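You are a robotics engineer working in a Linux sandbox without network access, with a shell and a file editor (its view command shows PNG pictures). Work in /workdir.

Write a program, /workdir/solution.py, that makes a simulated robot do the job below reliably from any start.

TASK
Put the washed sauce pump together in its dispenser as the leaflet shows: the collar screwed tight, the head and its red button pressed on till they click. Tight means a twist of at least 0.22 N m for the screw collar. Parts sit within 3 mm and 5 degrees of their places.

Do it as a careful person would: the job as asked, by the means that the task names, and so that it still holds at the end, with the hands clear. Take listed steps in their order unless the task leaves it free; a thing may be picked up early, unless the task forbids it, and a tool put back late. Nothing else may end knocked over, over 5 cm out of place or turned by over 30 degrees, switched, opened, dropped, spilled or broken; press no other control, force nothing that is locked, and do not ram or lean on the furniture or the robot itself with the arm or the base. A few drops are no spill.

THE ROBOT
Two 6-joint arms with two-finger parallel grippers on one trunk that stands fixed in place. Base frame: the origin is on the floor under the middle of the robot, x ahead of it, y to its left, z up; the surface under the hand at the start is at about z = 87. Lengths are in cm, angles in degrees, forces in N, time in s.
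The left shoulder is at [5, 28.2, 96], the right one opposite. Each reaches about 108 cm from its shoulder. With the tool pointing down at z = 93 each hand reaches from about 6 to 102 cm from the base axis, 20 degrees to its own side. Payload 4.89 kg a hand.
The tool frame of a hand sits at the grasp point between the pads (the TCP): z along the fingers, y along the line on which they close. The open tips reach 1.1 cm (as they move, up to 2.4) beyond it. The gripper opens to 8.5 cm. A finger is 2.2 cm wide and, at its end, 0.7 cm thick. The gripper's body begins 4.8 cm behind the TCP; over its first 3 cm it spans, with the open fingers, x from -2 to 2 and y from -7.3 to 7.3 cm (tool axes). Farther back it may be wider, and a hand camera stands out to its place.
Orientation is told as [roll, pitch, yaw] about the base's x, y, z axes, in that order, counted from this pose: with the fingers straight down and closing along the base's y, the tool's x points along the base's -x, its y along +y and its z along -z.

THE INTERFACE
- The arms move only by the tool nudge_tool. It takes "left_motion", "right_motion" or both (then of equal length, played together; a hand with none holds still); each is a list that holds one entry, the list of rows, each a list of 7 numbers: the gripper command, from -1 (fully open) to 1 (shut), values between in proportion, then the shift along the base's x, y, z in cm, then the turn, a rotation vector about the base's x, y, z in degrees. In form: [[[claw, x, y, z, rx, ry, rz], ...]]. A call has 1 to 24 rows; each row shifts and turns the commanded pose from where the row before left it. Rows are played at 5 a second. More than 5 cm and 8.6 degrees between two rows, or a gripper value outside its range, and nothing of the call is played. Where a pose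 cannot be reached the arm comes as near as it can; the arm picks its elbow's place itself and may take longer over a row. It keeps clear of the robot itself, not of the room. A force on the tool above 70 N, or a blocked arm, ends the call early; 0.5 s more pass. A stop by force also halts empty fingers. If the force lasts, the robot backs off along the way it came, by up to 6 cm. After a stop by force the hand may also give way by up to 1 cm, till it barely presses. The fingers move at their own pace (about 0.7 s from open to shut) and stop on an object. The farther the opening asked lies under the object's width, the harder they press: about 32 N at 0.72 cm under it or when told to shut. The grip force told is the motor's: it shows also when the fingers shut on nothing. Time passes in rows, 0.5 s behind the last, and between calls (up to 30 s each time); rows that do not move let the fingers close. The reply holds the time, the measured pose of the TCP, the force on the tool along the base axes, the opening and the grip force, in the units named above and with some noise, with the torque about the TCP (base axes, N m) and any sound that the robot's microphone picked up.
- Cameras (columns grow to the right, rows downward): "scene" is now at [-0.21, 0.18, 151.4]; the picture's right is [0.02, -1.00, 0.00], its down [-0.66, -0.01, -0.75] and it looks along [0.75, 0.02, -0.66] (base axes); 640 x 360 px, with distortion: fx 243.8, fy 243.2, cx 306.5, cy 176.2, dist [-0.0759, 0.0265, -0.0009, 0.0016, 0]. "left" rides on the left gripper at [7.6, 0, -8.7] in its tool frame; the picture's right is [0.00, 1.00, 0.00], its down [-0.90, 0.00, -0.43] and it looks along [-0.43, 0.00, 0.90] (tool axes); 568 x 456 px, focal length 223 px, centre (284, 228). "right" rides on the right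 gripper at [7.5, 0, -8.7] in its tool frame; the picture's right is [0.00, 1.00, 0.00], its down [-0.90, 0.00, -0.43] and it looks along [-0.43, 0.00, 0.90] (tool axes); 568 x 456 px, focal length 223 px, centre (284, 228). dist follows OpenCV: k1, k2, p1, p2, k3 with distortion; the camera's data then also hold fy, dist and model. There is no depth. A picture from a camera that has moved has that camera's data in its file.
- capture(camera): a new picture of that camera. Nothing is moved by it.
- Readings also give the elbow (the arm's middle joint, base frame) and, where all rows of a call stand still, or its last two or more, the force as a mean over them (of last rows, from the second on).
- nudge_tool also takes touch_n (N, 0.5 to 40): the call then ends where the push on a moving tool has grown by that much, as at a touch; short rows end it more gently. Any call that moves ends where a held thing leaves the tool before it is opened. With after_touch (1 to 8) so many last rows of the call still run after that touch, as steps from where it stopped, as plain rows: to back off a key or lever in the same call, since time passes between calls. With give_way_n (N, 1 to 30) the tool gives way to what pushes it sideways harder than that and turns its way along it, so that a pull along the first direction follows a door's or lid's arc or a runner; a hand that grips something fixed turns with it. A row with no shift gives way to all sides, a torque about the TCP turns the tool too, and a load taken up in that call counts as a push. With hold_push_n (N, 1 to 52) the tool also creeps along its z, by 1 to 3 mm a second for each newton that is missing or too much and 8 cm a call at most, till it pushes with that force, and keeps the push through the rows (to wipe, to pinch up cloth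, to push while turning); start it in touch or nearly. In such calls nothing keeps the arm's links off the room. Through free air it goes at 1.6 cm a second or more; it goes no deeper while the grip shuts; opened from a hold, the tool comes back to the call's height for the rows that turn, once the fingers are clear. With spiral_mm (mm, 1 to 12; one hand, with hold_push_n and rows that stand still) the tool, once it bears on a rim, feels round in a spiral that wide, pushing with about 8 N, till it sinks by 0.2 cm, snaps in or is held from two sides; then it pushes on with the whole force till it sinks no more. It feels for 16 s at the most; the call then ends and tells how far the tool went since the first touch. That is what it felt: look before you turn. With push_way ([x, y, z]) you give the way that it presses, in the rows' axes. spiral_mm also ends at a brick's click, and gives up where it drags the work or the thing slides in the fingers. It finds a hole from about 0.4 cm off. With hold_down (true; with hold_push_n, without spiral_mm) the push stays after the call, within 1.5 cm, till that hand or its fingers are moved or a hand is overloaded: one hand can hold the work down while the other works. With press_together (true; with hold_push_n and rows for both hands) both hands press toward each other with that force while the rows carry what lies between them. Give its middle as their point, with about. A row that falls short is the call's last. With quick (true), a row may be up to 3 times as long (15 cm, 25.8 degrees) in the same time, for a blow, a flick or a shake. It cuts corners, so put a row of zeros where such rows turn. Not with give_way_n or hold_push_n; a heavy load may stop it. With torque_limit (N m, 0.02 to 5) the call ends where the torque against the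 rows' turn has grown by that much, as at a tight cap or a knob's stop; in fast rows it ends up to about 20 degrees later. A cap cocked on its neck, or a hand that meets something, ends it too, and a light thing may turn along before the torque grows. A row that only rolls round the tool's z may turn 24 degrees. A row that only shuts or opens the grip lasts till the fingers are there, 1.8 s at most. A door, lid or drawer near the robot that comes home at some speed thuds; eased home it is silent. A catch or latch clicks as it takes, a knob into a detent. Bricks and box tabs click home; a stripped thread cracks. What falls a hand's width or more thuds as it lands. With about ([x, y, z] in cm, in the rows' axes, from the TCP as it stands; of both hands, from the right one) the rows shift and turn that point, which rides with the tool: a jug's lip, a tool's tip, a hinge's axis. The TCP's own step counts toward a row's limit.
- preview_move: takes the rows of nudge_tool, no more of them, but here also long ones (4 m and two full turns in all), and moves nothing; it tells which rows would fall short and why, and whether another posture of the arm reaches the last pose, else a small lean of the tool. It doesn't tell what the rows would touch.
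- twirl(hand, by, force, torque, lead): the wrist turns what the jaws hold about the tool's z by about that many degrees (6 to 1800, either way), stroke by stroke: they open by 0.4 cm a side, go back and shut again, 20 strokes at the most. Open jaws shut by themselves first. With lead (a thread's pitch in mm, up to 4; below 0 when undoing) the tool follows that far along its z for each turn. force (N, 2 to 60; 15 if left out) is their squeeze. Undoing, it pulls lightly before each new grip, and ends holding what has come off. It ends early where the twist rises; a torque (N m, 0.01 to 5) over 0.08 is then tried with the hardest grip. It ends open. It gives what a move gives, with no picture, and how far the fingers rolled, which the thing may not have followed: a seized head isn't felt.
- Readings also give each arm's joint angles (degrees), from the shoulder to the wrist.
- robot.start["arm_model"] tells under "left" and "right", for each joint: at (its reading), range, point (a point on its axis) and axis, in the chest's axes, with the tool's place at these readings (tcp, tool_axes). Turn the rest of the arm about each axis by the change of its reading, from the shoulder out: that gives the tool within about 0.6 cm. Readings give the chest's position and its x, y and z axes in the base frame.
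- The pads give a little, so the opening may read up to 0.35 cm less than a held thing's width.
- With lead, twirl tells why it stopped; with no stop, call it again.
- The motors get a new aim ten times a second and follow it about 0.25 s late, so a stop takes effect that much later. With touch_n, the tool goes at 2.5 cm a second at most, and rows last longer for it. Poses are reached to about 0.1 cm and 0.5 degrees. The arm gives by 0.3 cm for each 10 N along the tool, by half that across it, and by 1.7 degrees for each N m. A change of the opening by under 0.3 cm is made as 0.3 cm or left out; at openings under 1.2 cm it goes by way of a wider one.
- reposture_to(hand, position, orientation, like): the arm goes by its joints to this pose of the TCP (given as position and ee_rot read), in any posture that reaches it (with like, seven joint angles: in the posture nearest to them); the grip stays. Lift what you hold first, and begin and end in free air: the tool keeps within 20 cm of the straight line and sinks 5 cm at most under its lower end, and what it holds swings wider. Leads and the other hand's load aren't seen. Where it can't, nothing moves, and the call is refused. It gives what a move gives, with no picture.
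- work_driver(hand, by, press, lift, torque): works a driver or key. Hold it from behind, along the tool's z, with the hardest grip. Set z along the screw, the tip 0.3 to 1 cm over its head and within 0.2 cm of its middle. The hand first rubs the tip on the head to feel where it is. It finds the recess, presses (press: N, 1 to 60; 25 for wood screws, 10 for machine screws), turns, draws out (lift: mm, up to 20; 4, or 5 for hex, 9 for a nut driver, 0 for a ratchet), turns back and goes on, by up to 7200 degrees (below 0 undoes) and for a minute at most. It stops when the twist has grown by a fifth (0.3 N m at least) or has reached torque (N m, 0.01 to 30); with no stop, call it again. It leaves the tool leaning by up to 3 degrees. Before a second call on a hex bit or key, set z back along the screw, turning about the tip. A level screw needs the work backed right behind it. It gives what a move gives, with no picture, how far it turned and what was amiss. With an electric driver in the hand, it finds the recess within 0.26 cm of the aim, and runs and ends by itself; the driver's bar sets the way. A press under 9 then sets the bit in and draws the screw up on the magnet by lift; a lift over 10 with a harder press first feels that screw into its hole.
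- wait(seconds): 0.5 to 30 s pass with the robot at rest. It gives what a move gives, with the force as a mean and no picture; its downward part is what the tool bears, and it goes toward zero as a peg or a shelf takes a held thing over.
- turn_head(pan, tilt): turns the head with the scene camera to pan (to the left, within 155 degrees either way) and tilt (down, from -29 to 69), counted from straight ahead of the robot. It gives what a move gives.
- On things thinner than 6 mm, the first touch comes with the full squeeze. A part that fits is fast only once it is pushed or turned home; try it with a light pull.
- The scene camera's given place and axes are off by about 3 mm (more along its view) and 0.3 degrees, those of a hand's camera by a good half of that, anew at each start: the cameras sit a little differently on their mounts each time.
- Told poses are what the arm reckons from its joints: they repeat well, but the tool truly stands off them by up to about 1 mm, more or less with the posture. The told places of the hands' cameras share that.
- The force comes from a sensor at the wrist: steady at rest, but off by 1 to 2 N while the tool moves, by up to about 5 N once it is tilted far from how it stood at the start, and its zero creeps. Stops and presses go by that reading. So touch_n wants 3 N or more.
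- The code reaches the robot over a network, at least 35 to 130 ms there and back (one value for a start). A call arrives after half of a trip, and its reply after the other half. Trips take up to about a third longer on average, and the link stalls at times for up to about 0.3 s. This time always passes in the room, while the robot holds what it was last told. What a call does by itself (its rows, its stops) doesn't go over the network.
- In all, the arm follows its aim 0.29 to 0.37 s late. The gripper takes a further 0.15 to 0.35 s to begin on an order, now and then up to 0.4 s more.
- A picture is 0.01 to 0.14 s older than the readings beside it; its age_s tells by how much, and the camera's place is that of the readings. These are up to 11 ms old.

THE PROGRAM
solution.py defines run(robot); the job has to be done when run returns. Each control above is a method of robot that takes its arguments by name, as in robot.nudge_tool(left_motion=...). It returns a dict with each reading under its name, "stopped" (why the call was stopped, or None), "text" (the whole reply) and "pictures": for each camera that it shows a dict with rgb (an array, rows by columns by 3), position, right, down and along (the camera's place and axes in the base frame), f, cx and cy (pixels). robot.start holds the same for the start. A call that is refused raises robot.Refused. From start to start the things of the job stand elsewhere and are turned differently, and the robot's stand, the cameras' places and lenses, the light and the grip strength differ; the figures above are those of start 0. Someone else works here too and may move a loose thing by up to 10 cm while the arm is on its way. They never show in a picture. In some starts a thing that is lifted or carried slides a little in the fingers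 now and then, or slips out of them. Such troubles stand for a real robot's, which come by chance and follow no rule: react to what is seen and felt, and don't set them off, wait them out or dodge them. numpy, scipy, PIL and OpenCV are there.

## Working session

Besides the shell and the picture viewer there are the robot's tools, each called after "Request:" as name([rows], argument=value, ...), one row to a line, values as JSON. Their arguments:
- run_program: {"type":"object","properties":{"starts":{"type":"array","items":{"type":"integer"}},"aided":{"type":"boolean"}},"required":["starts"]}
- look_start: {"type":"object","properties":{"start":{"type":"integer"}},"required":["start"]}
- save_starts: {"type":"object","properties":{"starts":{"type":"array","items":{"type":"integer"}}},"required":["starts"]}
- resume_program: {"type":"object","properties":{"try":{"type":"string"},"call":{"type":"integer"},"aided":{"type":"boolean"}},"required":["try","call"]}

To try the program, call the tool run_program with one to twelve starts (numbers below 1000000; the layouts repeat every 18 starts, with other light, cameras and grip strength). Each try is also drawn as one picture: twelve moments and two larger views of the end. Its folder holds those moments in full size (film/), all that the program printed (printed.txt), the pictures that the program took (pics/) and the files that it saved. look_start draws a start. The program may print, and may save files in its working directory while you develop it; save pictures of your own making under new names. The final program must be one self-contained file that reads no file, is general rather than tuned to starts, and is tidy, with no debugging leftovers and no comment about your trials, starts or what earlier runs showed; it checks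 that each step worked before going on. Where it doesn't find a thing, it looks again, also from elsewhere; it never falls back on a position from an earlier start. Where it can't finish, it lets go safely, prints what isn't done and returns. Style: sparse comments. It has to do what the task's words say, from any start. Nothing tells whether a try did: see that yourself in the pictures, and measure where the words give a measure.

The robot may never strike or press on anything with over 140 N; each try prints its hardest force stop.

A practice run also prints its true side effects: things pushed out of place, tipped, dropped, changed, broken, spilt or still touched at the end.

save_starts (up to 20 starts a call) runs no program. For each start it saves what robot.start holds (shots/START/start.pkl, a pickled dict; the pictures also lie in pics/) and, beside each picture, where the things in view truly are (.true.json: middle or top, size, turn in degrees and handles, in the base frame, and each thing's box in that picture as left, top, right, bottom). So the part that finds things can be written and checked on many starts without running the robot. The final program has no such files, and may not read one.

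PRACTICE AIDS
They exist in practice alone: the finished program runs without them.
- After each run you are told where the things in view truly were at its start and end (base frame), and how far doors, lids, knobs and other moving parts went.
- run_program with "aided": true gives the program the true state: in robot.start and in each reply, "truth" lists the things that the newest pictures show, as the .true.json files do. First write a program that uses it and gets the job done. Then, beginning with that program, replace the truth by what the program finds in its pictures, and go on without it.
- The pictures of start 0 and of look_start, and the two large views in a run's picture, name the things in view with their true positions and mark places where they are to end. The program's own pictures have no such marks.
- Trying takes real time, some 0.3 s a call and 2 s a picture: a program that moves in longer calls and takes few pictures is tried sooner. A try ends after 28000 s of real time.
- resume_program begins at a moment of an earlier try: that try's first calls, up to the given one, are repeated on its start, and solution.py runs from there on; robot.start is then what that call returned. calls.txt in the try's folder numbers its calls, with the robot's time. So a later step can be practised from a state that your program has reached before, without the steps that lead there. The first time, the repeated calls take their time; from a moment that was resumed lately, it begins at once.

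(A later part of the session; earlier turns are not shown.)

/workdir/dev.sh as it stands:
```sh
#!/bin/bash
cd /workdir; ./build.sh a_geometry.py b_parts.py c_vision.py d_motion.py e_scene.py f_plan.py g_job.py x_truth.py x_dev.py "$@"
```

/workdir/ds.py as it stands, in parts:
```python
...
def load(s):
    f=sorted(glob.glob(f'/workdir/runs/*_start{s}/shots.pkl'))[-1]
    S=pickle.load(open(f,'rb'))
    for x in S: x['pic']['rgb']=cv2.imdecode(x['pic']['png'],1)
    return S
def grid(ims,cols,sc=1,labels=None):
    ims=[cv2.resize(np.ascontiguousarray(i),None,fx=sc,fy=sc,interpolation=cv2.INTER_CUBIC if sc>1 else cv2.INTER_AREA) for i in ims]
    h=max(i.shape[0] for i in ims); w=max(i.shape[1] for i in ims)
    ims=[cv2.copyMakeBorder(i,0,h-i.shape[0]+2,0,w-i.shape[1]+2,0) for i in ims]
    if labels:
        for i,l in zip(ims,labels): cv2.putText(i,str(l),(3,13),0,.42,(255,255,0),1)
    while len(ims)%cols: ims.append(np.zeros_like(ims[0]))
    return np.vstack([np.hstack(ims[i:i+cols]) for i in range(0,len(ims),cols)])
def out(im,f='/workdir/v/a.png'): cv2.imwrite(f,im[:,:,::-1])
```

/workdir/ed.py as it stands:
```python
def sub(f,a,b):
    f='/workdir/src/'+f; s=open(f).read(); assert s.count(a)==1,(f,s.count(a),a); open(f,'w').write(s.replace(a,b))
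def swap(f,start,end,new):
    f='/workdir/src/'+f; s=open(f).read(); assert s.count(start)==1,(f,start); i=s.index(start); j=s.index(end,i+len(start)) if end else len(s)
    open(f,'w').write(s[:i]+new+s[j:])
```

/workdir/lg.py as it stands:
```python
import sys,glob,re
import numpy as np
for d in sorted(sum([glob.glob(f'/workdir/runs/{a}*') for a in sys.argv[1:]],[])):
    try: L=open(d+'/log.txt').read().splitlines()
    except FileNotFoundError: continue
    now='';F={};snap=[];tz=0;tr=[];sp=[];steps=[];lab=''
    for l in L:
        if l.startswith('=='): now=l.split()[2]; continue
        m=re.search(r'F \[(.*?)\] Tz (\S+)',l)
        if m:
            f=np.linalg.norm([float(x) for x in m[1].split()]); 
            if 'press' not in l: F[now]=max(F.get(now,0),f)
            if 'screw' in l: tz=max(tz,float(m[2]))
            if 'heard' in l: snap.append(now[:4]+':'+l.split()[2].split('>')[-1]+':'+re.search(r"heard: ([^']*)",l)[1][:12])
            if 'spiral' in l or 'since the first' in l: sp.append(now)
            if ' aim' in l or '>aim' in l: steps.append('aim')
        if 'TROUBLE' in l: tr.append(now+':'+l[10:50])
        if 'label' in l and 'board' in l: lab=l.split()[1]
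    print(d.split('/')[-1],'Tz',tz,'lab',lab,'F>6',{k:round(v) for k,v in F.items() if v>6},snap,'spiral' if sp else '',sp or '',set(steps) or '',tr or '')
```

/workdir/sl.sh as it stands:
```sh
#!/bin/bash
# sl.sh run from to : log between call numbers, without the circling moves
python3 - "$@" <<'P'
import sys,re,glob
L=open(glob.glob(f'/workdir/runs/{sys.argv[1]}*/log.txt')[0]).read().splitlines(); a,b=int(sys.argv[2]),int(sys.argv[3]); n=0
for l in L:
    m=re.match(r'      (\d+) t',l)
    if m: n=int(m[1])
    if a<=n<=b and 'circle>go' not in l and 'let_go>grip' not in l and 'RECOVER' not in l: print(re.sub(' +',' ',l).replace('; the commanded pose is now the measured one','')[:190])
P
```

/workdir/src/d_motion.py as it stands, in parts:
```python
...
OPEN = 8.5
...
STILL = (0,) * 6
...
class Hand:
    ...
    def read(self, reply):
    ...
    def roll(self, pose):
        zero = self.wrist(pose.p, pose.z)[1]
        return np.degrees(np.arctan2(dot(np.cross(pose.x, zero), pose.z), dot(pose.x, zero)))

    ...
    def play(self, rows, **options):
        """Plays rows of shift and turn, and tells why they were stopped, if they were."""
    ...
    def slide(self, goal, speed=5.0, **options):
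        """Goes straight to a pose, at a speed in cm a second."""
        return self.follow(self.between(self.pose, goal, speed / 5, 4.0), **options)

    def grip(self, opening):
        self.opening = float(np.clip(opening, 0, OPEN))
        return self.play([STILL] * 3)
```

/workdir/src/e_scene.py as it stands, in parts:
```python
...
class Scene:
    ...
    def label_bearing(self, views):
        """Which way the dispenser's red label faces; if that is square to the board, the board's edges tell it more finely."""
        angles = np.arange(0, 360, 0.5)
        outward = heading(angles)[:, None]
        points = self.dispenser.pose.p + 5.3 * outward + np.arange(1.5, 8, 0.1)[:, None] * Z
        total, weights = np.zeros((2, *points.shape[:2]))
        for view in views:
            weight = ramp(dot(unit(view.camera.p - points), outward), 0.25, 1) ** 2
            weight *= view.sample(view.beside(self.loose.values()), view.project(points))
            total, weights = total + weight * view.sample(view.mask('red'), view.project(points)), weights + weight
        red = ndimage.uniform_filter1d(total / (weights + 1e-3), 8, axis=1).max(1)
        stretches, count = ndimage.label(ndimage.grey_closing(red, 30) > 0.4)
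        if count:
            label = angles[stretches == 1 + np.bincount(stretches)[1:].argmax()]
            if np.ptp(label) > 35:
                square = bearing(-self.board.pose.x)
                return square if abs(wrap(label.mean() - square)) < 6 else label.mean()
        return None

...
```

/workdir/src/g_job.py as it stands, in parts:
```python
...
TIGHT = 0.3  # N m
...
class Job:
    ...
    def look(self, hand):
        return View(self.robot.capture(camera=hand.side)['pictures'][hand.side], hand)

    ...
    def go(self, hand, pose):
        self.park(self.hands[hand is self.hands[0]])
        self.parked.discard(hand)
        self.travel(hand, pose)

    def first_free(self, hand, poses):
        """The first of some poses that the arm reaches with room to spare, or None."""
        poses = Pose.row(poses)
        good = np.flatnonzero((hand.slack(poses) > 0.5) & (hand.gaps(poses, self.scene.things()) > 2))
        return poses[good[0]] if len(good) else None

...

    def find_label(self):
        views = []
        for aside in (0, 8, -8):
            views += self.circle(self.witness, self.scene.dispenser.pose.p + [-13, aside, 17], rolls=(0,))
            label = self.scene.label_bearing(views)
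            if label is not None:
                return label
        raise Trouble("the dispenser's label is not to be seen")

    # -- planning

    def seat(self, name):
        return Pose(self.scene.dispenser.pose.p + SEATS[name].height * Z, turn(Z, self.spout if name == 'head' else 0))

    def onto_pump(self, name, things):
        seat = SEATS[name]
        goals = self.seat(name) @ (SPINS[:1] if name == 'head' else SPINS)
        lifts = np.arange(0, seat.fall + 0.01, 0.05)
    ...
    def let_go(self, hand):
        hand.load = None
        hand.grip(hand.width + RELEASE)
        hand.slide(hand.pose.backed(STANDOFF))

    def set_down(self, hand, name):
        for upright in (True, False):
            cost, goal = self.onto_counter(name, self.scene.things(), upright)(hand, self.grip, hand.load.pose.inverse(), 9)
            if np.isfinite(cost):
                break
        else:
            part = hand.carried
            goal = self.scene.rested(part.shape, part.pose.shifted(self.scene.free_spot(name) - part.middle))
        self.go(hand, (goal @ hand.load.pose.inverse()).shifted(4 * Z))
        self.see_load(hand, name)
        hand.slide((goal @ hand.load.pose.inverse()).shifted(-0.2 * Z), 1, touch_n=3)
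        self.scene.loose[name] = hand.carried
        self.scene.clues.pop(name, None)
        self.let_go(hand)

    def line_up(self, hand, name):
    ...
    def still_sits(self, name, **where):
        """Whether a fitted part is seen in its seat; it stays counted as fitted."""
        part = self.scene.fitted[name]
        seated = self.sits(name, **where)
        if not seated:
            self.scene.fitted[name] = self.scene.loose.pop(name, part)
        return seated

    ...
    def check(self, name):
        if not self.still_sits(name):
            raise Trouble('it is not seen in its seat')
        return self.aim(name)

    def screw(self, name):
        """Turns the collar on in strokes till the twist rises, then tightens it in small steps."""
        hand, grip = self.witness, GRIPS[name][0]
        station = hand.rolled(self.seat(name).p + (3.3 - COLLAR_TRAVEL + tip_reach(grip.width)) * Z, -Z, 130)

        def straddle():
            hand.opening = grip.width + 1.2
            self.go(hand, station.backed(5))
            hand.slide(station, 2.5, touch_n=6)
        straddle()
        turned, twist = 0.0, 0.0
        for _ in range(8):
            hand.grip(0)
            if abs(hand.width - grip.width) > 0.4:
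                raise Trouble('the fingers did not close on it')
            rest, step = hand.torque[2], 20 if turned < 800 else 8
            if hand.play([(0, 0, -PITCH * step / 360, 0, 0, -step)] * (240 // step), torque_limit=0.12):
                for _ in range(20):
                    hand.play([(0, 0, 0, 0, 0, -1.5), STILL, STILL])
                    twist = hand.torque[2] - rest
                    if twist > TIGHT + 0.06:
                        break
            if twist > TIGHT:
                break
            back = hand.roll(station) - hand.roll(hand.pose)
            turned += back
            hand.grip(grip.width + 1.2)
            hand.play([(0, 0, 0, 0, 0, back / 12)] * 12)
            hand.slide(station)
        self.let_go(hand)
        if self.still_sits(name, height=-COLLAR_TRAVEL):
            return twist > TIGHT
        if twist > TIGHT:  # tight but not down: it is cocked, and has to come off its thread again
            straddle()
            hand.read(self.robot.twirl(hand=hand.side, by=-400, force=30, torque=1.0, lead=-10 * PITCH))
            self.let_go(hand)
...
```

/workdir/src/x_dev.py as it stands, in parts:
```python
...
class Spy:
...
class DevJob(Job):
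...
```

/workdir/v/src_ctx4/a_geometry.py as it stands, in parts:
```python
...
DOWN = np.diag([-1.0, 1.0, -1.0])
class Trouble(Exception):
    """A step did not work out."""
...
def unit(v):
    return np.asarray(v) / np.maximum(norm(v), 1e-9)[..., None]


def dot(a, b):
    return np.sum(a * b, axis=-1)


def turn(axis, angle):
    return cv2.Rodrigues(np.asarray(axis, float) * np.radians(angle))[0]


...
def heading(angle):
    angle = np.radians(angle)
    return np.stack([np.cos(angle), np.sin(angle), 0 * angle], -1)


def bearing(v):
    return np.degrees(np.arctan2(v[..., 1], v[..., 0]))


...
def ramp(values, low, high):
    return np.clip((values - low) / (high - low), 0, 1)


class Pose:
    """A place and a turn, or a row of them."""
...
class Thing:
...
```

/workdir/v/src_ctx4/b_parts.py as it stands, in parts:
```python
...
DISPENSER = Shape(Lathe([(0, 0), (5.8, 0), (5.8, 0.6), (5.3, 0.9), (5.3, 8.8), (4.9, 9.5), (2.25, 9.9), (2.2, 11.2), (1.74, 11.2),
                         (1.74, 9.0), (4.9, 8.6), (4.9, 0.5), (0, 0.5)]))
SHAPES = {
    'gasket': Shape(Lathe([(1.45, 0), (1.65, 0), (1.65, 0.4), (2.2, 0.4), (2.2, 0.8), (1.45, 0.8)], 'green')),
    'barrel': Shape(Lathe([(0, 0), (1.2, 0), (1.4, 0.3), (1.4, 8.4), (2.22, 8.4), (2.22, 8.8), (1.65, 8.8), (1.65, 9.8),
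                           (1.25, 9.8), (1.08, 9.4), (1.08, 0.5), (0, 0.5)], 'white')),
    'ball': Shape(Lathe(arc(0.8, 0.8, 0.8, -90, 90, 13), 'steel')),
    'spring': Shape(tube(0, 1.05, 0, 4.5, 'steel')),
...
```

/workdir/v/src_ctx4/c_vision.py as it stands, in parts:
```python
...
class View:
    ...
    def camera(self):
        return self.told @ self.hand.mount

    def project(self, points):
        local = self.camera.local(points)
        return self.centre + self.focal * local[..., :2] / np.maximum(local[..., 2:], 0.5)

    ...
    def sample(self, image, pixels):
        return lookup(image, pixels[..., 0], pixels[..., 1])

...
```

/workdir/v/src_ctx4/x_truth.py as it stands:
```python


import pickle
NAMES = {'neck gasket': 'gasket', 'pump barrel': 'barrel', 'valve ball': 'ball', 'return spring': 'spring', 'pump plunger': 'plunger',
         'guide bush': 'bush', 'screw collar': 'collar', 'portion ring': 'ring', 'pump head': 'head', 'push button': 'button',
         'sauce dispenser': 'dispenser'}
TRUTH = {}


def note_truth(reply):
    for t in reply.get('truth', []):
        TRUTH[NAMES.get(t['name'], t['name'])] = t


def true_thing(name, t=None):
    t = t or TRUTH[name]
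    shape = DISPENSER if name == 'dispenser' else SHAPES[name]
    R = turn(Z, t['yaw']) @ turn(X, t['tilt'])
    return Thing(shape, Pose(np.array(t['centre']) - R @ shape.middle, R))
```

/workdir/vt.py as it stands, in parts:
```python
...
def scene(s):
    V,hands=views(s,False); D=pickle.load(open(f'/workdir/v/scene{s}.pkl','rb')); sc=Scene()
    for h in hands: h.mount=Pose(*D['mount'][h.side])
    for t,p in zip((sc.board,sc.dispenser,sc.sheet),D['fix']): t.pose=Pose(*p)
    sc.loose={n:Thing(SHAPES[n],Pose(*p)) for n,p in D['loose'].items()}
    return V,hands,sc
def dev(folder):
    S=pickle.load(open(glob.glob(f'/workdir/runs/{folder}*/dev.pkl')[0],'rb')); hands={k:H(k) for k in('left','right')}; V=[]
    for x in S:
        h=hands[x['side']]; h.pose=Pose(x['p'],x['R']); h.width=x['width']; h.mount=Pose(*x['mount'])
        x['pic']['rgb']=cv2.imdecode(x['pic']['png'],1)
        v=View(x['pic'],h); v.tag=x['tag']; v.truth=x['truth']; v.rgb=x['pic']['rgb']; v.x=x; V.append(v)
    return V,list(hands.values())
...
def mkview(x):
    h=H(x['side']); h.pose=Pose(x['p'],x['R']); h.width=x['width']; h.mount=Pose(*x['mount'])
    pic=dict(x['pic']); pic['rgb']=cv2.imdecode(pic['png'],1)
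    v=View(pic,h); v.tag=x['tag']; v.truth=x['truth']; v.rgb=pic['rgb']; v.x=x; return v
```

Request:
run_program(starts=[112,113,114,115,116,117,118,119], aided=true)

```text
start 112: the program ran to its end; ended at 1973 s after 866 calls; force stops 0; side effects: pump button on the floor; picture: runs/026_start112/film.png
truly, at the start (base frame, cm): neck gasket middle [56.5, 15.5, 88.7], turned -90.0 degrees; pump barrel middle [65.0, 15.5, 92.7], turned -90.0 degrees; valve ball middle [61.8, 23.4, 88.6], turned 90.0 degrees; return spring middle [69.1, 23.7, 90.0], turned 105.0 degrees; pump plunger middle [65.0, -14.5, 92.5], turned -90.0 degrees; guide bush middle [67.5, 0.9, 88.7], turned -171.0 degrees; portion ring middle [61.8, -33.5, 87.6], turned -119.0 degrees; screw collar middle [70.0, -8.8, 90.1], turned 13.0 degrees; pump head middle [52.5, -20.7, 89.3], turned -40.0 degrees; push button middle [46.4, -4.6, 88.3], turned 179.0 degrees; sanitiser spray trigger middle [76.8, -33.7, 109.5], turned to -0.0 degrees (shut 0.0, open 20.0); sauce dispenser middle [56.0, -0.5, 93.4], turned -90.0 degrees; sanitiser spray middle [80.0, -35.5, 100.5], turned -30.0 degrees; sauce pump parts board middle [59.0, -0.5, 88.6], turned -90.0 degrees; dish cloth middle [61.0, -54.5, 87.1], its own corners [[49.1, -42.7, 87.4], [49.1, -66.4, 87.2], [73.0, -66.4, 87.1], [73.0, -42.6, 87.3]], 100% lying open; sauce pump leaflet middle [86.1, 9.2, 100.3], turned -87.0 degrees
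truly, at the end (base frame, cm): pump plunger middle [56.0, -0.5, 102.5], turned -69.0 degrees; portion ring middle [56.0, -0.5, 102.9], turned 5.0 degrees; screw collar middle [56.0, -0.5, 100.0], turned 32.0 degrees; pump head middle [56.4, -3.1, 107.6], turned -81.0 degrees; dish cloth middle [61.0, -54.5, 87.1], its own corners [[49.1, -42.7, 87.4], [49.1, -66.4, 87.2], [73.0, -66.4, 87.1], [73.0, -42.6, 87.3]], 100% lying open; dinner plate middle [61.0, 60.5, 88.2], turned -180.0 degrees; sanitiser spray trigger middle [76.8, -33.7, 109.5], turned to -0.0 degrees (shut 0.0, open 20.0)
truly, parts that move: sanitiser spray trigger turns from 0 (shut) to 20 (open) degrees: -0 at the start, -0 to -0 on the way, -0 at the end
DROP gasket call 46 [ 1.  1. 16.]
bush: it is no longer where it was seen
  (call 177)
collar: it is not seen screwed down
  (call 295)
DROP ring call 327 [ -3. -17.  20.]
ring: it slipped out of the fingers
  (call 328)
DROP button call 430 [-9. -4. 27.]
button: it slipped out of the fingers
  (call 431)
button: it is not to be seen
  (call 515)
button: it is not to be seen
  (call 601)
button: it is not to be seen
  (call 688)
button: it is not to be seen
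  (call 775)
button: it is not to be seen
  (call 862)
Not done: fit the button, press the button, check the head

start 113: the program ran to its end; ended at 1428 s after 573 calls; force stops 0; side effects: none; picture: runs/026_start113/film.png
truly, at the start (base frame, cm): neck gasket middle [71.5, 5.5, 88.7], turned -90.0 degrees; pump barrel middle [77.7, 2.9, 92.7], turned -99.0 degrees; valve ball middle [63.3, 14.5, 88.6], turned -42.0 degrees; return spring middle [59.7, 5.8, 88.0], turned -90.0 degrees; pump plunger middle [80.0, -24.5, 92.5], turned -90.0 degrees; guide bush middle [89.9, -7.6, 87.9], turned -78.0 degrees; portion ring middle [66.4, -34.9, 88.4], turned -177.0 degrees; screw collar middle [68.4, -28.6, 90.1], turned 82.0 degrees; pump head middle [80.0, -33.7, 89.7], turned -90.0 degrees; push button middle [62.6, -0.9, 88.5], turned -119.0 degrees; sauce dispenser middle [71.0, -10.5, 93.4], turned -90.0 degrees; sauce pump parts board middle [74.0, -10.5, 88.6], turned -90.0 degrees
truly, at the end (base frame, cm): pump barrel middle [71.0, -10.5, 95.9], turned -140.0 degrees; valve ball middle [71.0, -10.5, 92.2], turned -95.0 degrees; return spring middle [71.0, -10.6, 95.5], turned 97.0 degrees; pump plunger middle [71.0, -10.6, 102.5], turned -103.0 degrees; guide bush middle [71.0, -10.6, 100.9], turned -47.0 degrees; portion ring middle [71.1, -10.6, 102.9], turned -161.0 degrees; screw collar middle [71.1, -10.5, 100.0], turned 54.0 degrees; pump head middle [70.3, -13.2, 107.5], turned -107.0 degrees; push button middle [71.0, -10.6, 109.0], turned -98.0 degrees
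truly, parts that move: sanitiser spray trigger turns from 0 (shut) to 20 (open) degrees: -0 at the start, -0 to -0 on the way, -0 at the end; detergent pump head slides from 0 (shut) to 18 (open) mm: -0 at the start, -0 to -0 on the way, -0 at the end
DROP gasket call 47 [ 0. 18. 14.]
DROP spring call 135 [-9. 11. 21.]
spring: it slipped out of the fingers
  (call 136)
DROP plunger call 210 [  9. -14.  18.]
plunger: it slipped out of the fingers
  (call 211)
bush: it slipped out of the fingers
  (call 265)
collar: it is not seen screwed down
  (call 393)
DROP head call 486 [-4. -5. 24.]
head: it slipped out of the fingers
  (call 487)
Done.

start 114: the program ran to its end; ended at 1751 s after 665 calls; force stops 0; side effects: none; picture: runs/026_start114/film.png
truly, at the start (base frame, cm): neck gasket middle [66.5, 20.5, 88.7], turned -90.0 degrees; pump barrel middle [75.0, 20.5, 92.7], turned -90.0 degrees; valve ball middle [81.9, 23.6, 87.8], turned -90.0 degrees; return spring middle [69.2, 29.2, 90.0], turned 93.0 degrees; pump plunger middle [75.0, -9.5, 92.5], turned -90.0 degrees; guide bush middle [82.1, -10.6, 88.3], turned 98.0 degrees; portion ring middle [57.7, -25.2, 88.1], turned 108.0 degrees; screw collar middle [77.0, 9.3, 90.1], turned -97.0 degrees; pump head middle [57.9, -14.0, 89.3], turned 165.0 degrees; push button middle [60.5, 14.5, 88.5], turned -90.0 degrees; sauce dispenser middle [66.0, 4.5, 93.4], turned -90.0 degrees
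truly, at the end (base frame, cm): pump plunger middle [66.0, 4.6, 102.5], turned -74.0 degrees; portion ring middle [66.0, 4.7, 102.9], turned -158.0 degrees; screw collar middle [66.0, 4.6, 100.0], turned -118.0 degrees; pump head middle [66.0, 2.0, 107.5], turned -89.0 degrees; push button middle [66.0, 4.6, 109.0], turned -76.0 degrees
truly, parts that move: sanitiser spray trigger turns from 0 (shut) to 20 (open) degrees: -0 at the start, -0 to -0 on the way, -0 at the end
DROP bush call 175 [  6. -13.  18.]
bush: it slipped out of the fingers
  (call 176)
collar: it is not seen screwed down
  (call 315)
DROP head call 395 [-0. -0. 25.]
head: it slipped out of the fingers
  (call 396)
head: it is not to be seen
  (call 487)
Done.

start 115: the program ran to its end; ended at 1163 s after 511 calls; force stops 0; side effects: none; picture: runs/026_start115/film.png
truly, at the start (base frame, cm): neck gasket middle [56.5, 5.5, 88.7], turned -90.0 degrees; pump barrel middle [63.2, 2.8, 92.7], turned 105.0 degrees; valve ball middle [57.4, 16.6, 88.6], turned -31.0 degrees; return spring middle [48.9, 2.5, 90.0], turned -112.0 degrees; pump plunger middle [65.0, -24.5, 92.5], turned -90.0 degrees; guide bush middle [69.5, -5.1, 88.7], turned -18.0 degrees; portion ring middle [71.5, -36.5, 88.2], turned 13.0 degrees; screw collar middle [74.8, -29.2, 89.3], turned -168.0 degrees; pump head middle [49.4, -22.7, 89.3], turned 103.0 degrees; push button middle [46.5, -5.2, 88.3], turned 62.0 degrees; sanitiser spray trigger middle [76.8, -43.7, 109.5], turned to -0.0 degrees (shut 0.0, open 20.0); sauce dispenser middle [56.0, -10.5, 93.4], turned -90.0 degrees; sauce pump parts board middle [59.0, -10.5, 88.6], turned -90.0 degrees
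truly, at the end (base frame, cm): pump barrel middle [55.9, -10.5, 95.9], turned 95.0 degrees; valve ball middle [55.9, -10.5, 92.2], turned -114.0 degrees; return spring middle [55.9, -10.5, 95.5], turned -134.0 degrees; pump plunger middle [55.9, -10.5, 102.5], turned -81.0 degrees; guide bush middle [55.9, -10.5, 100.9], turned -10.0 degrees; portion ring middle [55.9, -10.5, 102.9], turned 58.0 degrees; screw collar middle [56.0, -10.5, 100.0], turned -158.0 degrees; pump head middle [55.9, -13.2, 107.5], turned -90.0 degrees; push button middle [56.0, -10.5, 109.0], turned 59.0 degrees; dinner plate middle [61.0, 50.5, 88.2], turned -180.0 degrees; sanitiser spray trigger middle [76.8, -43.7, 109.5], turned to -0.0 degrees (shut 0.0, open 20.0); dish cloth middle [61.0, -64.5, 87.1], its own corners [[49.1, -52.7, 87.4], [49.1, -76.4, 87.2], [73.0, -76.4, 87.1], [73.0, -52.6, 87.3]], 100% lying open
truly, parts that move: sanitiser spray trigger turns from 0 (shut) to 20 (open) degrees: -0 at the start, -0 to -0 on the way, -0 at the end
DROP spring call 152 [-7. 13. 15.]
spring: it slipped out of the fingers
  (call 153)
DROP collar call 262 [ -1. -19.  29.]
collar: it slipped out of the fingers
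  (call 263)
collar: it is not seen screwed down
  (call 350)
DROP head call 413 [ -6. -15.  17.]
head: it slipped out of the fingers
  (call 414)
Done.

start 116: the program ran to its end; ended at 1394 s after 586 calls; force stops 0; side effects: none; picture: runs/026_start116/film.png
truly, at the start (base frame, cm): neck gasket middle [56.5, 15.5, 88.7], turned -90.0 degrees; pump barrel middle [65.8, 8.4, 92.7], turned -79.0 degrees; valve ball middle [69.3, 21.1, 88.6], turned 14.0 degrees; return spring middle [68.7, 13.6, 90.0], turned 174.0 degrees; pump plunger middle [65.0, -14.5, 92.5], turned -90.0 degrees; guide bush middle [70.5, -20.2, 88.7], turned 75.0 degrees; portion ring middle [67.9, -33.7, 87.6], turned -86.0 degrees; screw collar middle [70.4, -9.8, 90.1], turned 86.0 degrees; pump head middle [53.3, -18.0, 89.3], turned -22.0 degrees; push button middle [46.2, -2.1, 88.2], turned 156.0 degrees; sanitiser spray trigger middle [76.8, -33.7, 109.5], turned to -0.0 degrees (shut 0.0, open 20.0); sauce dispenser middle [56.0, -0.5, 93.4], turned -90.0 degrees; sanitiser spray middle [80.0, -35.5, 100.5], turned -30.0 degrees; sauce pump parts board middle [59.0, -0.5, 88.6], turned -90.0 degrees; dish cloth middle [61.0, -54.5, 87.1], its own corners [[49.1, -42.7, 87.4], [49.1, -66.4, 87.2], [72.9, -66.4, 87.1], [72.9, -42.6, 87.3]], 100% lying open; steel scourer middle [85.0, -17.5, 89.1]
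truly, at the end (base frame, cm): pump barrel middle [56.0, -0.6, 95.9], turned -86.0 degrees; valve ball middle [56.0, -0.5, 92.2], turned -17.0 degrees; return spring middle [56.1, -0.6, 95.5], turned -45.0 degrees; pump plunger middle [56.0, -0.5, 102.5], turned -37.0 degrees; guide bush middle [56.0, -0.6, 100.9], turned 105.0 degrees; portion ring middle [56.0, -0.5, 102.9], turned -133.0 degrees; screw collar middle [56.1, -0.5, 100.0], turned 83.0 degrees; pump head middle [56.0, -3.2, 107.5], turned -90.0 degrees; push button middle [56.0, -0.5, 109.0], turned 153.0 degrees; dish cloth middle [61.0, -54.5, 87.1], its own corners [[49.1, -42.7, 87.4], [49.1, -66.4, 87.2], [72.9, -66.4, 87.1], [72.9, -42.6, 87.3]], 100% lying open; dinner plate middle [61.0, 60.5, 88.2], turned 180.0 degrees; sanitiser spray trigger middle [76.8, -33.7, 109.5], turned to -0.0 degrees (shut 0.0, open 20.0)
truly, parts that move: sanitiser spray trigger turns from 0 (shut) to 20 (open) degrees: -0 at the start, -0 to -0 on the way, -0 at the end; detergent pump head slides from 0 (shut) to 18 (open) mm: -0 at the start, -0 to -0 on the way, -0 at the end
DROP gasket call 47 [ 1.  6. 16.]
ball: the fingers did not close on it
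  (call 97)
DROP spring call 131 [ 1.  1. 21.]
spring: it slipped out of the fingers
  (call 132)
DROP plunger call 248 [ 1. -1. 25.]
plunger: it slipped out of the fingers
  (call 249)
collar: it is not seen screwed down
  (call 394)
DROP ring call 429 [ -0. -17.  20.]
ring: it slipped out of the fingers
  (call 430)
DROP head call 485 [ -5. -16.  11.]
head: it slipped out of the fingers
  (call 486)
DROP button call 560 [ 0.  0. 26.]
button: it slipped out of the fingers
  (call 561)
Done.

start 117: the program ran to its end; ended at 1546 s after 614 calls; force stops 0; side effects: none; picture: runs/026_start117/film.png
truly, at the start (base frame, cm): neck gasket middle [56.5, 20.5, 88.7], turned -90.0 degrees; pump barrel middle [65.0, 20.5, 92.7], turned -90.0 degrees; valve ball middle [61.0, 29.7, 88.6], turned -9.0 degrees; return spring middle [69.7, 17.8, 90.0], turned 6.0 degrees; pump plunger middle [65.0, -9.5, 92.5], turned -90.0 degrees; guide bush middle [69.8, 2.0, 88.7], turned -91.0 degrees; portion ring middle [62.5, -29.2, 87.6], turned -136.0 degrees; screw collar middle [58.2, -16.1, 90.1], turned -161.0 degrees; pump head middle [47.9, -11.0, 89.3], turned 84.0 degrees; push button middle [48.9, 17.1, 88.5], turned 158.0 degrees; sanitiser spray trigger middle [76.8, -28.7, 109.5], turned to -0.0 degrees (shut 0.0, open 20.0); sauce dispenser middle [56.0, 4.5, 93.4], turned -90.0 degrees; sauce pump parts board middle [59.0, 4.5, 88.6], turned -90.0 degrees; sanitiser spray middle [80.0, -30.5, 100.5], turned -30.0 degrees; sauce pump leaflet middle [84.5, 14.7, 100.3], turned -87.0 degrees; striped glass cloth middle [86.6, 44.8, 120.9], its own corners [[96.3, 48.2, 118.6], [91.8, 34.4, 119.2], [91.8, 35.2, 121.6], [73.7, 55.9,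 122.2]], 25% lying open
truly, at the end (base frame, cm): portion ring middle [56.1, 4.6, 102.9], turned 6.0 degrees; screw collar middle [56.1, 4.5, 100.0], turned -159.0 degrees; pump head middle [56.0, 1.9, 107.5], turned -91.0 degrees; push button middle [56.0, 4.5, 109.0], turned 145.0 degrees; dish cloth middle [61.0, -49.5, 87.1], its own corners [[49.1, -37.7, 87.4], [49.1, -61.4, 87.2], [72.9, -61.4, 87.1], [72.9, -37.6, 87.3]], 100% lying open; dinner plate middle [61.0, 65.5, 88.2], turned 180.0 degrees; sanitiser spray trigger middle [76.8, -28.7, 109.5], turned to -0.0 degrees (shut 0.0, open 20.0)
truly, parts that move: sanitiser spray trigger turns from 0 (shut) to 20 (open) degrees: -0 at the start, -0 to -0 on the way, -0 at the end; detergent pump head slides from 0 (shut) to 18 (open) mm: -0 at the start, -0 to -0 on the way, -0 at the end
DROP gasket call 47 [ 0. 17. 13.]
DROP spring call 119 [11. 14. 15.]
spring: it slipped out of the fingers
  (call 120)
DROP plunger call 177 [  8. -13.  25.]
plunger: it slipped out of the fingers
  (call 178)
collar: it is no longer where it was seen
  (call 268)
collar: it is not seen screwed down
  (call 351)
DROP ring call 393 [-1. -1. 25.]
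ring: it slipped out of the fingers
  (call 394)
DROP head call 471 [-12. -21.  12.]
head: it slipped out of the fingers
  (call 472)
Done.

start 118: the program ran to its end; ended at 1733 s after 728 calls; force stops 0; side effects: none; picture: runs/026_start118/film.png
truly, at the start (base frame, cm): neck gasket middle [66.5, 5.5, 88.7], turned -90.0 degrees; pump barrel middle [75.0, 5.5, 92.7], turned -90.0 degrees; valve ball middle [68.2, 11.6, 88.6], turned 104.0 degrees; return spring middle [61.7, 7.6, 90.0], turned 170.0 degrees; pump plunger middle [75.0, -24.5, 92.5], turned -90.0 degrees; guide bush middle [76.7, -2.9, 88.7], turned 59.0 degrees; portion ring middle [66.5, -36.7, 88.4], turned -90.0 degrees; screw collar middle [77.8, -11.1, 90.1], turned -129.0 degrees; pump head middle [79.3, -34.5, 89.3], turned -35.0 degrees; push button middle [60.5, -0.5, 88.5], turned -90.0 degrees; sauce dispenser middle [66.0, -10.5, 93.4], turned -90.0 degrees; sanitiser spray trigger middle [86.8, -43.7, 109.5], turned to -0.0 degrees (shut 0.0, open 20.0)
truly, at the end (base frame, cm): pump barrel middle [65.9, -10.5, 95.9], turned -121.0 degrees; pump plunger middle [65.9, -10.5, 102.5], turned -98.0 degrees; guide bush middle [65.9, -10.4, 100.9], turned -32.0 degrees; portion ring middle [65.9, -10.5, 102.9], turned -69.0 degrees; screw collar middle [65.9, -10.5, 100.0], turned 17.0 degrees; pump head middle [65.3, -13.1, 107.5], turned -102.0 degrees; push button middle [65.9, -10.4, 109.0], turned 28.0 degrees
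truly, parts that move: sanitiser spray trigger turns from 0 (shut) to 20 (open) degrees: -0 at the start, -0 to -0 on the way, -0 at the end; detergent pump head slides from 0 (shut) to 18 (open) mm: -0 at the start, -0 to -0 on the way, -0 at the end
DROP gasket call 46 [ 0.  2. 16.]
DROP plunger call 149 [ 0.  0. 25.]
plunger: it slipped out of the fingers
  (call 150)
DROP bush call 172 [-0. -0. 25.]
bush: it slipped out of the fingers
  (call 173)
DROP collar call 248 [ 1. -1. 29.]
collar: it slipped out of the fingers
  (call 249)
collar: it is not seen screwed down
  (call 386)
DROP head call 475 [  5. -22.  15.]
head: it slipped out of the fingers
  (call 476)
DROP button call 538 [-0.  0. 26.]
button: it slipped out of the fingers
  (call 539)
button: it does not go on
  (call 628)
button: it is no longer where it was seen
  (call 640)
button: it slipped out of the fingers
  (call 667)
Done.

start 119: the program ran to its end; ended at 1170 s after 499 calls; force stops 0; side effects: none; picture: runs/026_start119/film.png
truly, at the start (base frame, cm): neck gasket middle [61.5, 15.5, 88.7], turned -90.0 degrees; pump barrel middle [68.3, 12.5, 92.7], turned -32.0 degrees; valve ball middle [59.7, 30.7, 87.8], turned -53.0 degrees; return spring middle [55.8, 17.9, 90.0], turned -143.0 degrees; pump plunger middle [70.0, -14.5, 92.5], turned -90.0 degrees; guide bush middle [79.6, -17.1, 87.9], turned 10.0 degrees; portion ring middle [70.6, -34.0, 87.6], turned -32.0 degrees; screw collar middle [61.5, -19.3, 90.1], turned -90.0 degrees; pump head middle [74.9, -23.2, 89.2], turned -4.0 degrees; push button middle [54.1, 8.4, 88.5], turned 14.0 degrees; sanitiser spray trigger middle [81.8, -33.7, 109.5], turned to -0.0 degrees (shut 0.0, open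 20.0); sauce dispenser middle [61.0, -0.5, 93.4], turned -90.0 degrees; sauce pump parts board middle [64.0, -0.5, 88.6], turned -90.0 degrees
truly, at the end (base frame, cm): portion ring middle [61.0, -0.6, 102.9], turned 3.0 degrees; screw collar middle [61.0, -0.6, 100.0], turned -88.0 degrees; pump head middle [61.0, -3.4, 107.5], turned -90.0 degrees; push button middle [61.0, -0.7, 109.0], turned 35.0 degrees; dish cloth middle [66.0, -54.5, 87.1], its own corners [[54.1, -42.7, 87.4], [54.1, -66.4, 87.2], [77.9, -66.4, 87.1], [77.9, -42.6, 87.3]], 100% lying open; dinner plate middle [66.0, 60.5, 88.2], turned 180.0 degrees
truly, parts that move: sanitiser spray trigger turns from 0 (shut) to 20 (open) degrees: -0 at the start, -0 to -0 on the way, -0 at the end; detergent pump head slides from 0 (shut) to 18 (open) mm: -0 at the start, -0 to -0 on the way, -0 at the end
DROP gasket call 47 [ 1.  1. 16.]
DROP bush call 211 [ 10. -16.  17.]
bush: it slipped out of the fingers
  (call 212)
collar: it is not seen screwed down
  (call 324)
DROP button call 446 [-7.  9. 22.]
button: it slipped out of the fingers
  (call 447)
Done.
```

```bash
cd /workdir; python3 lg.py 026 | cut -c1-90; cat > t18.py <<'E'
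from vt import *
for s in range(112,120):
    S=pickle.load(open(f'/workdir/runs/026_start{s}/dev.pkl','rb'))
    last=None; r=[]
    for x in S:
        if 'dispenser' in x['seen']:
            y=x['truth']['dispenser']['yaw']
            if y!=last: r.append((x['call'],x['tag'],y))
            last=y
    print(s,r)
E
python3 t18.py; ./sl.sh 026_start113 370 420 | grep -v 'go [lr] '| cut -c1-150
```

```text
026_start112 Tz 0.45 lab 189.75 F>6 {} ['ball:grip:thud', 'ring:go:thud', 'head:press_held
026_start113 Tz 0.43 lab 163.0 F>6 {} ['ball:grip:thud', 'spri:go:thud', 'head:go:thud', '
026_start114 Tz 0.35 lab -179.9772732912392 F>6 {'collar': 6} ['ball:grip:thud', 'bush:go:
026_start115 Tz 0.53 lab 179.90306495380756 F>6 {} ['ball:grip:thud', 'coll:go:thud', 'hea
026_start116 Tz 0.43 lab -179.97325616308822 F>6 {} ['head:press_held:snap', 'butt:press:s
026_start117 Tz 0.47 lab -179.90481128514983 F>6 {} ['ball:grip:thud', 'ring:go:thud', 'he
026_start118 Tz 0.54 lab 169.25 F>6 {'button': 8} ['ball:grip:thud', 'bush:go:thud', 'coll
026_start119 Tz 0.42 lab 179.9723691480858 F>6 {} ['ball:grip:thud', 'bush:go:thud', 'head
112 [(3, 'parts', -90.0), (311, 'collar', -77.0)]
113 [(3, 'parts', -90.0), (440, 'collar', -122.0)]
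114 [(3, 'parts', -90.0), (340, 'collar', -93.0)]
115 [(3, 'parts', -90.0), (341, 'collar', -91.0), (367, 'collar', -89.0)]
116 [(3, 'parts', -90.0), (410, 'collar', -88.0)]
117 [(3, 'parts', -90.0), (376, 'collar', -97.0)]
118 [(3, 'parts', -90.0), (430, 'collar', -111.0)]
119 [(3, 'parts', -90.0), (357, 'collar', -102.0)]
 370 t967 screw>grip r [ 71.02 -10.48 102.81] [ -0. 0. -95.] w 6.68 F [ 0.1 0.5 -0.1] Tz 0.01 
 371 t970 _run_code>screw r [ 71.02 -10.49 102.83] [ 0. 0. 146.] w 6.68 F [ 0.2 0.5 -0.2] Tz -0.01 
 372 t971 _run_code>screw r [ 71.12 -10.47 103.04] [ 0. 0. 145.] w 6.68 F [ 0.2 0.7 -0.6] Tz -0.02 
 373 t973 screw>grip r [ 71.09 -10.52 103.06] [ 0. -0. 145.] w 5.47 F [ 0.5 0.1 -0.7] Tz -0.01 
 374 t977 _run_code>screw r [ 70.96 -10.5 102.96] [ 0. 0. 22.] w 5.47 F [0.4 0.3 0.5] Tz -0.13 stopped in row 18 (right hand): the torque grew by the 
 375 t979 _run_code>screw r [ 70.96 -10.5 102.96] [ 0. 0. 20.] w 5.47 F [ 0.5 0.4 -0.3] Tz 0.12 
 376 t980 _run_code>screw r [ 70.96 -10.5 102.96] [ 0. 0. 19.] w 5.47 F [ 0.3 0.2 -0.1] Tz 0.16 
 377 t981 _run_code>screw r [ 70.96 -10.5 102.95] [ 0. 0. 18.] w 5.47 F [ 0.5 0.3 -0.1] Tz 0.2 
 378 t982 _run_code>screw r [ 70.96 -10.49 102.95] [ 0. 0. 16.] w 5.47 F [0.9 0.2 0.1] Tz 0.28 
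 379 t984 _run_code>screw r [ 70.96 -10.49 102.95] [ 0. 0. 15.] w 5.47 F [ 0.5 0. -0.1] Tz 0.35 
 380 t985 _run_code>screw r [ 70.96 -10.49 102.95] [ 0. 0. 14.] w 5.47 F [ 0.3 0.5 -0.1] Tz 0.39 
 dispenser [ 71.07 -10.47 87.78] [0.07 0.03]
 sits collar True [-0.01 0. -0.91] tilt 0.1 yaw -25.7 | true [ 0. 0. 100.] tilt 0 yaw 87.0
 390 t1007 screw>straddle r [ 71.1 -10.47 103.01] [ 0. -0. 146.] w 6.72 F [0. 0.4 0.2] Tz 0.02 
 TROUBLE it is not seen screwed down
 397 t1071 screw>straddle r [ 71.08 -10.46 103.02] [ -0. -0. 145.] w 6.72 F [0.6 0.3 0.3] Tz 0.01 
 398 t1073 screw>grip r [ 71.07 -10.5 103.04] [ 0. -0. 145.] w 5.47 F [0.6 0.2 0.7] Tz 0.01 
 399 t1076 _run_code>screw r [ 71.03 -10.41 102.85] [ 0. -0. -95.] w 5.47 F [0.9 3. 2.2] Tz 0.03 
 400 t1078 screw>grip r [ 71.03 -10.41 102.85] [ 0. -0. -95.] w 6.77 F [0.1 0.1 0.2] Tz 0.0 
 401 t1081 _run_code>screw r [ 71.06 -10.49 102.79] [ 0. -0. 146.] w 6.77 F [ 0.1 0.5 -0.1] Tz 0.0 
 402 t1082 _run_code>screw r [ 71.06 -10.48 102.99] [ -0. 0. 145.] w 6.77 F [ 0.3 0. -0.2] Tz -0.01 
 403 t1084 screw>grip r [ 71.04 -10.49 103.02] [ -0. 0. 145.] w 5.41 F [0.2 0. 0. ] Tz -0.02 
 404 t1086 _run_code>screw r [ 71.08 -10.49 102.8 ] [ -0. 0. -16.] w 5.41 F [ 1.4 -1.2 -0.4] Tz -0.22 stopped in row 10 (right hand): the torque grew 
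 405 t1087 _run_code>screw r [ 71.07 -10.5 102.8 ] [ -0. 0. -16.] w 5.41 F [4.3 0. 0.2] Tz 0.1 
 406 t1090 _run_code>screw r [ 71.07 -10.5 102.8 ] [ -0. 0. -18.] w 5.41 F [ 0.1 0.2 -0.1] Tz 0.14 
 407 t1092 _run_code>screw r [ 71.07 -10.5 102.8 ] [ -0. 0. -19.] w 5.41 F [-0.4 0.1 -2.7] Tz 0.17 
 408 t1093 _run_code>screw r [ 71.05 -10.5 102.8 ] [ -0. 0. -21.] w 5.41 F [-1.4 0. -3.2] Tz 0.03 
 409 t1094 _run_code>screw r [ 71.08 -10.5 102.8 ] [ -0. 0. -22.] w 5.41 F [ 0.4 0.7 -3.3] Tz 0.03 
 410 t1095 _run_code>screw r [ 71.02 -10.54 102.82] [ -0. 0. -24.] w 5.41 F [-0.9 -2.6 -3.1] Tz 0.03 
 411 t1097 _run_code>screw r [ 70.98 -10.42 102.81] [ -0. 0. -25.] w 5.41 F [-2.2 -0.7 -3.6] Tz 0.1 
 412 t1098 _run_code>screw r [ 71. -10.41 102.81] [ -0. 0. -27.] w 5.41 F [ 0.3 0.8 -3.5] Tz 0.01 
 413 t1099 _run_code>screw r [ 71.02 -10.41 102.81] [ -0. 0. -28.] w 5.41 F [ 0.1 0.2 -3.5] Tz 0.02 
 414 t1100 _run_code>screw r [ 71.04 -10.43 102.8 ] [ -0. 0. -30.] w 5.41 F [ 0. 0.5 -3.4] Tz -0.02 
 415 t1102 _run_code>screw r [ 71.06 -10.44 102.8 ] [ -0. 0. -31.] w 5.41 F [ 0.2 0.3 -3.5] Tz 0.07 
 416 t1103 _run_code>screw r [ 71.08 -10.45 102.8 ] [ -0. 0. -33.] w 5.41 F [ 2.7 0.4 -3.6] Tz 0.1 
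 417 t1104 _run_code>screw r [ 71. -10.49 102.8 ] [ -0. 0. -34.] w 5.41 F [-0.9 -0.6 -3.4] Tz 0.08 
 418 t1106 _run_code>screw r [ 71.02 -10.48 102.8 ] [ -0. 0. -36.] w 5.41 F [ 0.1 0.9 -3.5] Tz 0.01 
 419 t1107 _run_code>screw r [ 71.04 -10.47 102.8 ] [ -0. 0. -37.] w 5.41 F [-0.1 0.6 -3.2] Tz 0.12 
 420 t1108 _run_code>screw r [ 71.08 -10.47 102.8 ] [ -0. 0. -39.] w 5.41 F [ 0.4 0.6 -3.4] Tz 0.02 
```

```bash
cd /workdir; cat > t18.py <<'E'
from vt import *
ims=[]
for s in (112,113,117,118,119,115):
    S=pickle.load(open(f'/workdir/runs/026_start{s}/dev.pkl','rb'))
    x=[x for x in S if x['why']=='find_label'][0]; v=mkview(x)
    d=Thing(DISPENSER,Pose(x['dispenser'])); yaw=x['truth']['dispenser']['yaw']
    angles=np.arange(100,260,0.25); zs=np.arange(9,0.5,-0.025)
    pts=x['dispenser']+5.3*heading(angles)[None]+zs[:,None,None]*Z
    im=v.sample(v.rgb,v.project(pts)).copy()
    for a,c in ((180,(0,255,0)),(yaw+270,(255,255,0))):
        k=int((a-100)*4); im[:40,k-1:k+1]=c; im[-40:,k-1:k+1]=c
    ims.append(im); print(s,yaw+270,bearing(v.camera.p-x['dispenser'])%360,v.camera.p-x['dispenser'])
out(grid(ims,2,0.9))
E
python3 t18.py
```

```text
112 193.0 192.74423080516502 [-19.06  -4.31  25.93]
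113 148.0 187.0072938941158 [-19.78  -2.43  25.45]
117 173.0 168.42754648066506 [-19.41   3.98  25.83]
118 159.0 187.5450428634181 [-19.96  -2.64  25.75]
119 168.0 191.49041992266123 [-19.48  -3.96  25.71]
115 181.0 189.125271806998 [-19.94  -3.2   25.88]
```

View /workdir/v/a.png

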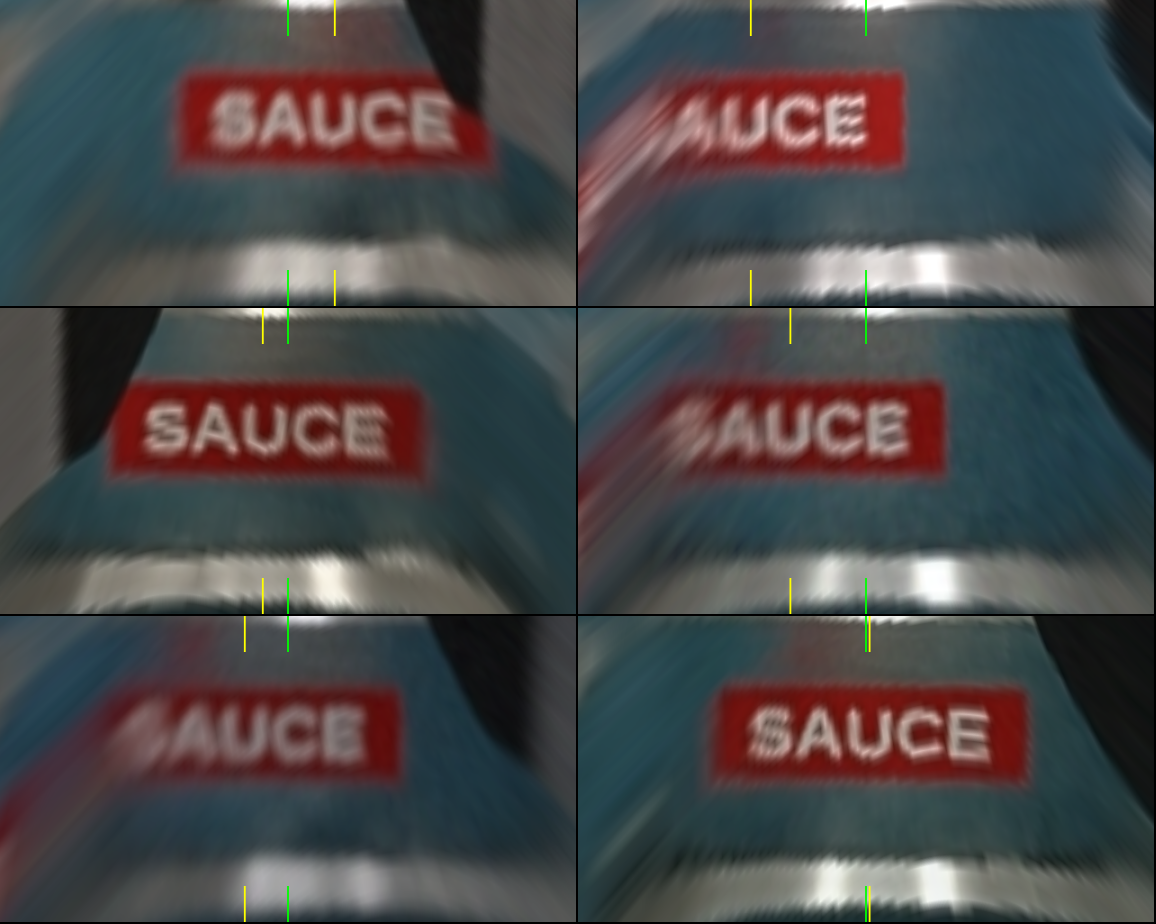

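```bash
cd /workdir; cat > e4.py <<'E'
from ed import *
swap('g_job.py', "    def find_label(self):", "    # -- planning", '''    def find_label(self):
        """Which way the dispenser's label faces, from pictures that show each of its ends from the front."""
        hand, views = self.witness, []
        for asides in ((-65, -22, 22, 65), (110, 45, 0, -45, -110)):
            for aside in asides:
                side = Pose(self.scene.dispenser.pose.p, turn(Z, bearing(self.scene.board.pose.x) + aside))
                pose = self.first_free(hand, [side @ Pose([-out, 0, up], DOWN) for up in (15, 18, 21, 24) for out in (13, 15, 11)])
                if pose:
                    hand.opening = OPEN
                    self.go(hand, pose)
                    views.append(self.look(hand))
            label = self.scene.label_bearing(views)
            if label is not None:
                return label
        raise Trouble("the dispenser's label is not to be seen")

''')
sub('e_scene.py', "if np.ptp(label) > 35:", "if abs(np.ptp(label) - LABEL_SPAN) < 8:")
sub('e_scene.py', "< 6 else label.mean()", "< 2 else label.mean()")
sub('e_scene.py', "weight = ramp(dot(unit(view.camera.p - points), outward), 0.25, 1) ** 2", "weight = ramp(dot(unit((view.camera.p - points) * [1, 1, 0]), outward), 0.4, 1) ** 2")
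sub('b_parts.py', "SHAPES = {", "LABEL_SPAN = 87\nSHAPES = {")
swap('g_job.py', "        turned, twist = 0.0, 0.0\n", "        self.let_go(hand)\n        if self.still_sits(name, height", '''        twist = 0.0
        for _ in range(10):
            hand.grip(0)
            if abs(hand.width - grip.width) > 0.4:
                raise Trouble('the fingers did not close on it')
            rest = hand.torque[2]
            if hand.play([(0, 0, 0, 0, 0, -8)] * 24, torque_limit=0.12, hold_push_n=10):
                for _ in range(20):
                    hand.play([(0, 0, 0, 0, 0, -1.5), STILL, STILL], hold_push_n=10)
                    twist = hand.torque[2] - rest
                    if twist > TIGHT + 0.06:
                        break
            if twist > TIGHT:
                break
            hand.grip(grip.width + 1.2)
            hand.play([(0, 0, 0, 0, 0, (hand.roll(station) - hand.roll(hand.pose)) / 10)] * 10)
            hand.slide(station)
''')
sub('g_job.py', '''"""Turns the collar on in strokes till the twist rises, then tightens it in small steps."""''',
'''"""Turns the collar on in strokes till the twist rises, then tightens it in small steps.

        The push on it keeps the dispenser from turning along."""''')
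sub('g_job.py', """            raise Trouble('it is not seen in its seat')
""", """            raise Trouble('it is not seen in its seat')
        self.spout = self.find_label() + 90
""")
E
python3 e4.py; cat > res.py <<'E'
# res.py run call side 'python statements' : builds a program that goes on from a saved state
import sys,glob,subprocess
run,call,side,code=sys.argv[1:5]
f=[f for f in sorted(glob.glob(f'/workdir/runs/{run}/state*.pkl')) if int(f[-7:-4])<=int(call)][-1]
open('/workdir/src/x_res.py','w').write(f'''

def run(robot):
    spy = Spy(robot); job = DevJob(spy); sc = job.scene
    D = pickle.loads({open(f,'rb').read()!r})
    for h, m in zip(job.hands, D['mount']): h.mount = Pose(*m); h.opening = h.width
    for t, p in zip((sc.board, sc.dispenser, sc.sheet), D['fix']): t.pose = Pose(*p)
    sc.loose = {{n: Thing(SHAPES[n], Pose(*p)) for n, p in D['loose'].items()}}
    sc.fitted = {{n: Thing(SHAPES[n], Pose(*p)) for n, p in D['fitted'].items()}}
    job.witness = job.hands['{side}' == 'right']; job.parked = {{job.hands['{side}' == 'left']}}
    try:
        exec({code!r}, dict(globals(), job=job, sc=sc, robot=spy))
    finally:
        pickle.dump(spy.shots, open('dev.pkl', 'wb'))
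''')
subprocess.run(['/workdir/dev.sh',*sys.argv[5:],'x_res.py'])
E
grep -h -A1 '== screw' runs/026_start11[2-9]/log.txt | cut -c1-70; python3 res.py 026_start119 $(grep -h '== screw' runs/026_start119/log.txt | awk '{print $5}') right "job.insist(job.screw,'collar'); print(job.find_label(), TRUTH['dispenser'])"
```

```text
== screw collar call 252
      253 t585 straddle>go r [ 56.02  -0.53 109.22] [ 0.  0. 76.] w 6.
--
== screw collar call 350
      351 t925 straddle>go r [ 71.05 -10.44 108.03] [  0.  -0. 145.] w
--
== screw collar call 272
      273 t692 straddle>go l [ 66.07   4.56 109.15] [ 0.  0. 32.] w 6.
--
== screw collar call 304
      305 t676 straddle>go r [ 55.9  -10.49 108.09] [ -0.   0. 150.] w
--
== screw collar call 351
      352 t838 straddle>go r [ 55.99  -0.55 109.12] [ 0.  0. 81.] w 6.
--
== screw collar call 309
      310 t744 straddle>go r [ 56.03   4.45 108.06] [ -0.   0. 162.] w
--
== screw collar call 340
      341 t865 straddle>go r [ 66.11 -10.53 109.26] [ 0.  0. 69.] w 6.
--
== screw collar call 280
      281 t644 straddle>go r [ 61.06  -0.69 109.22] [-0. -0. 79.] w 6.
```

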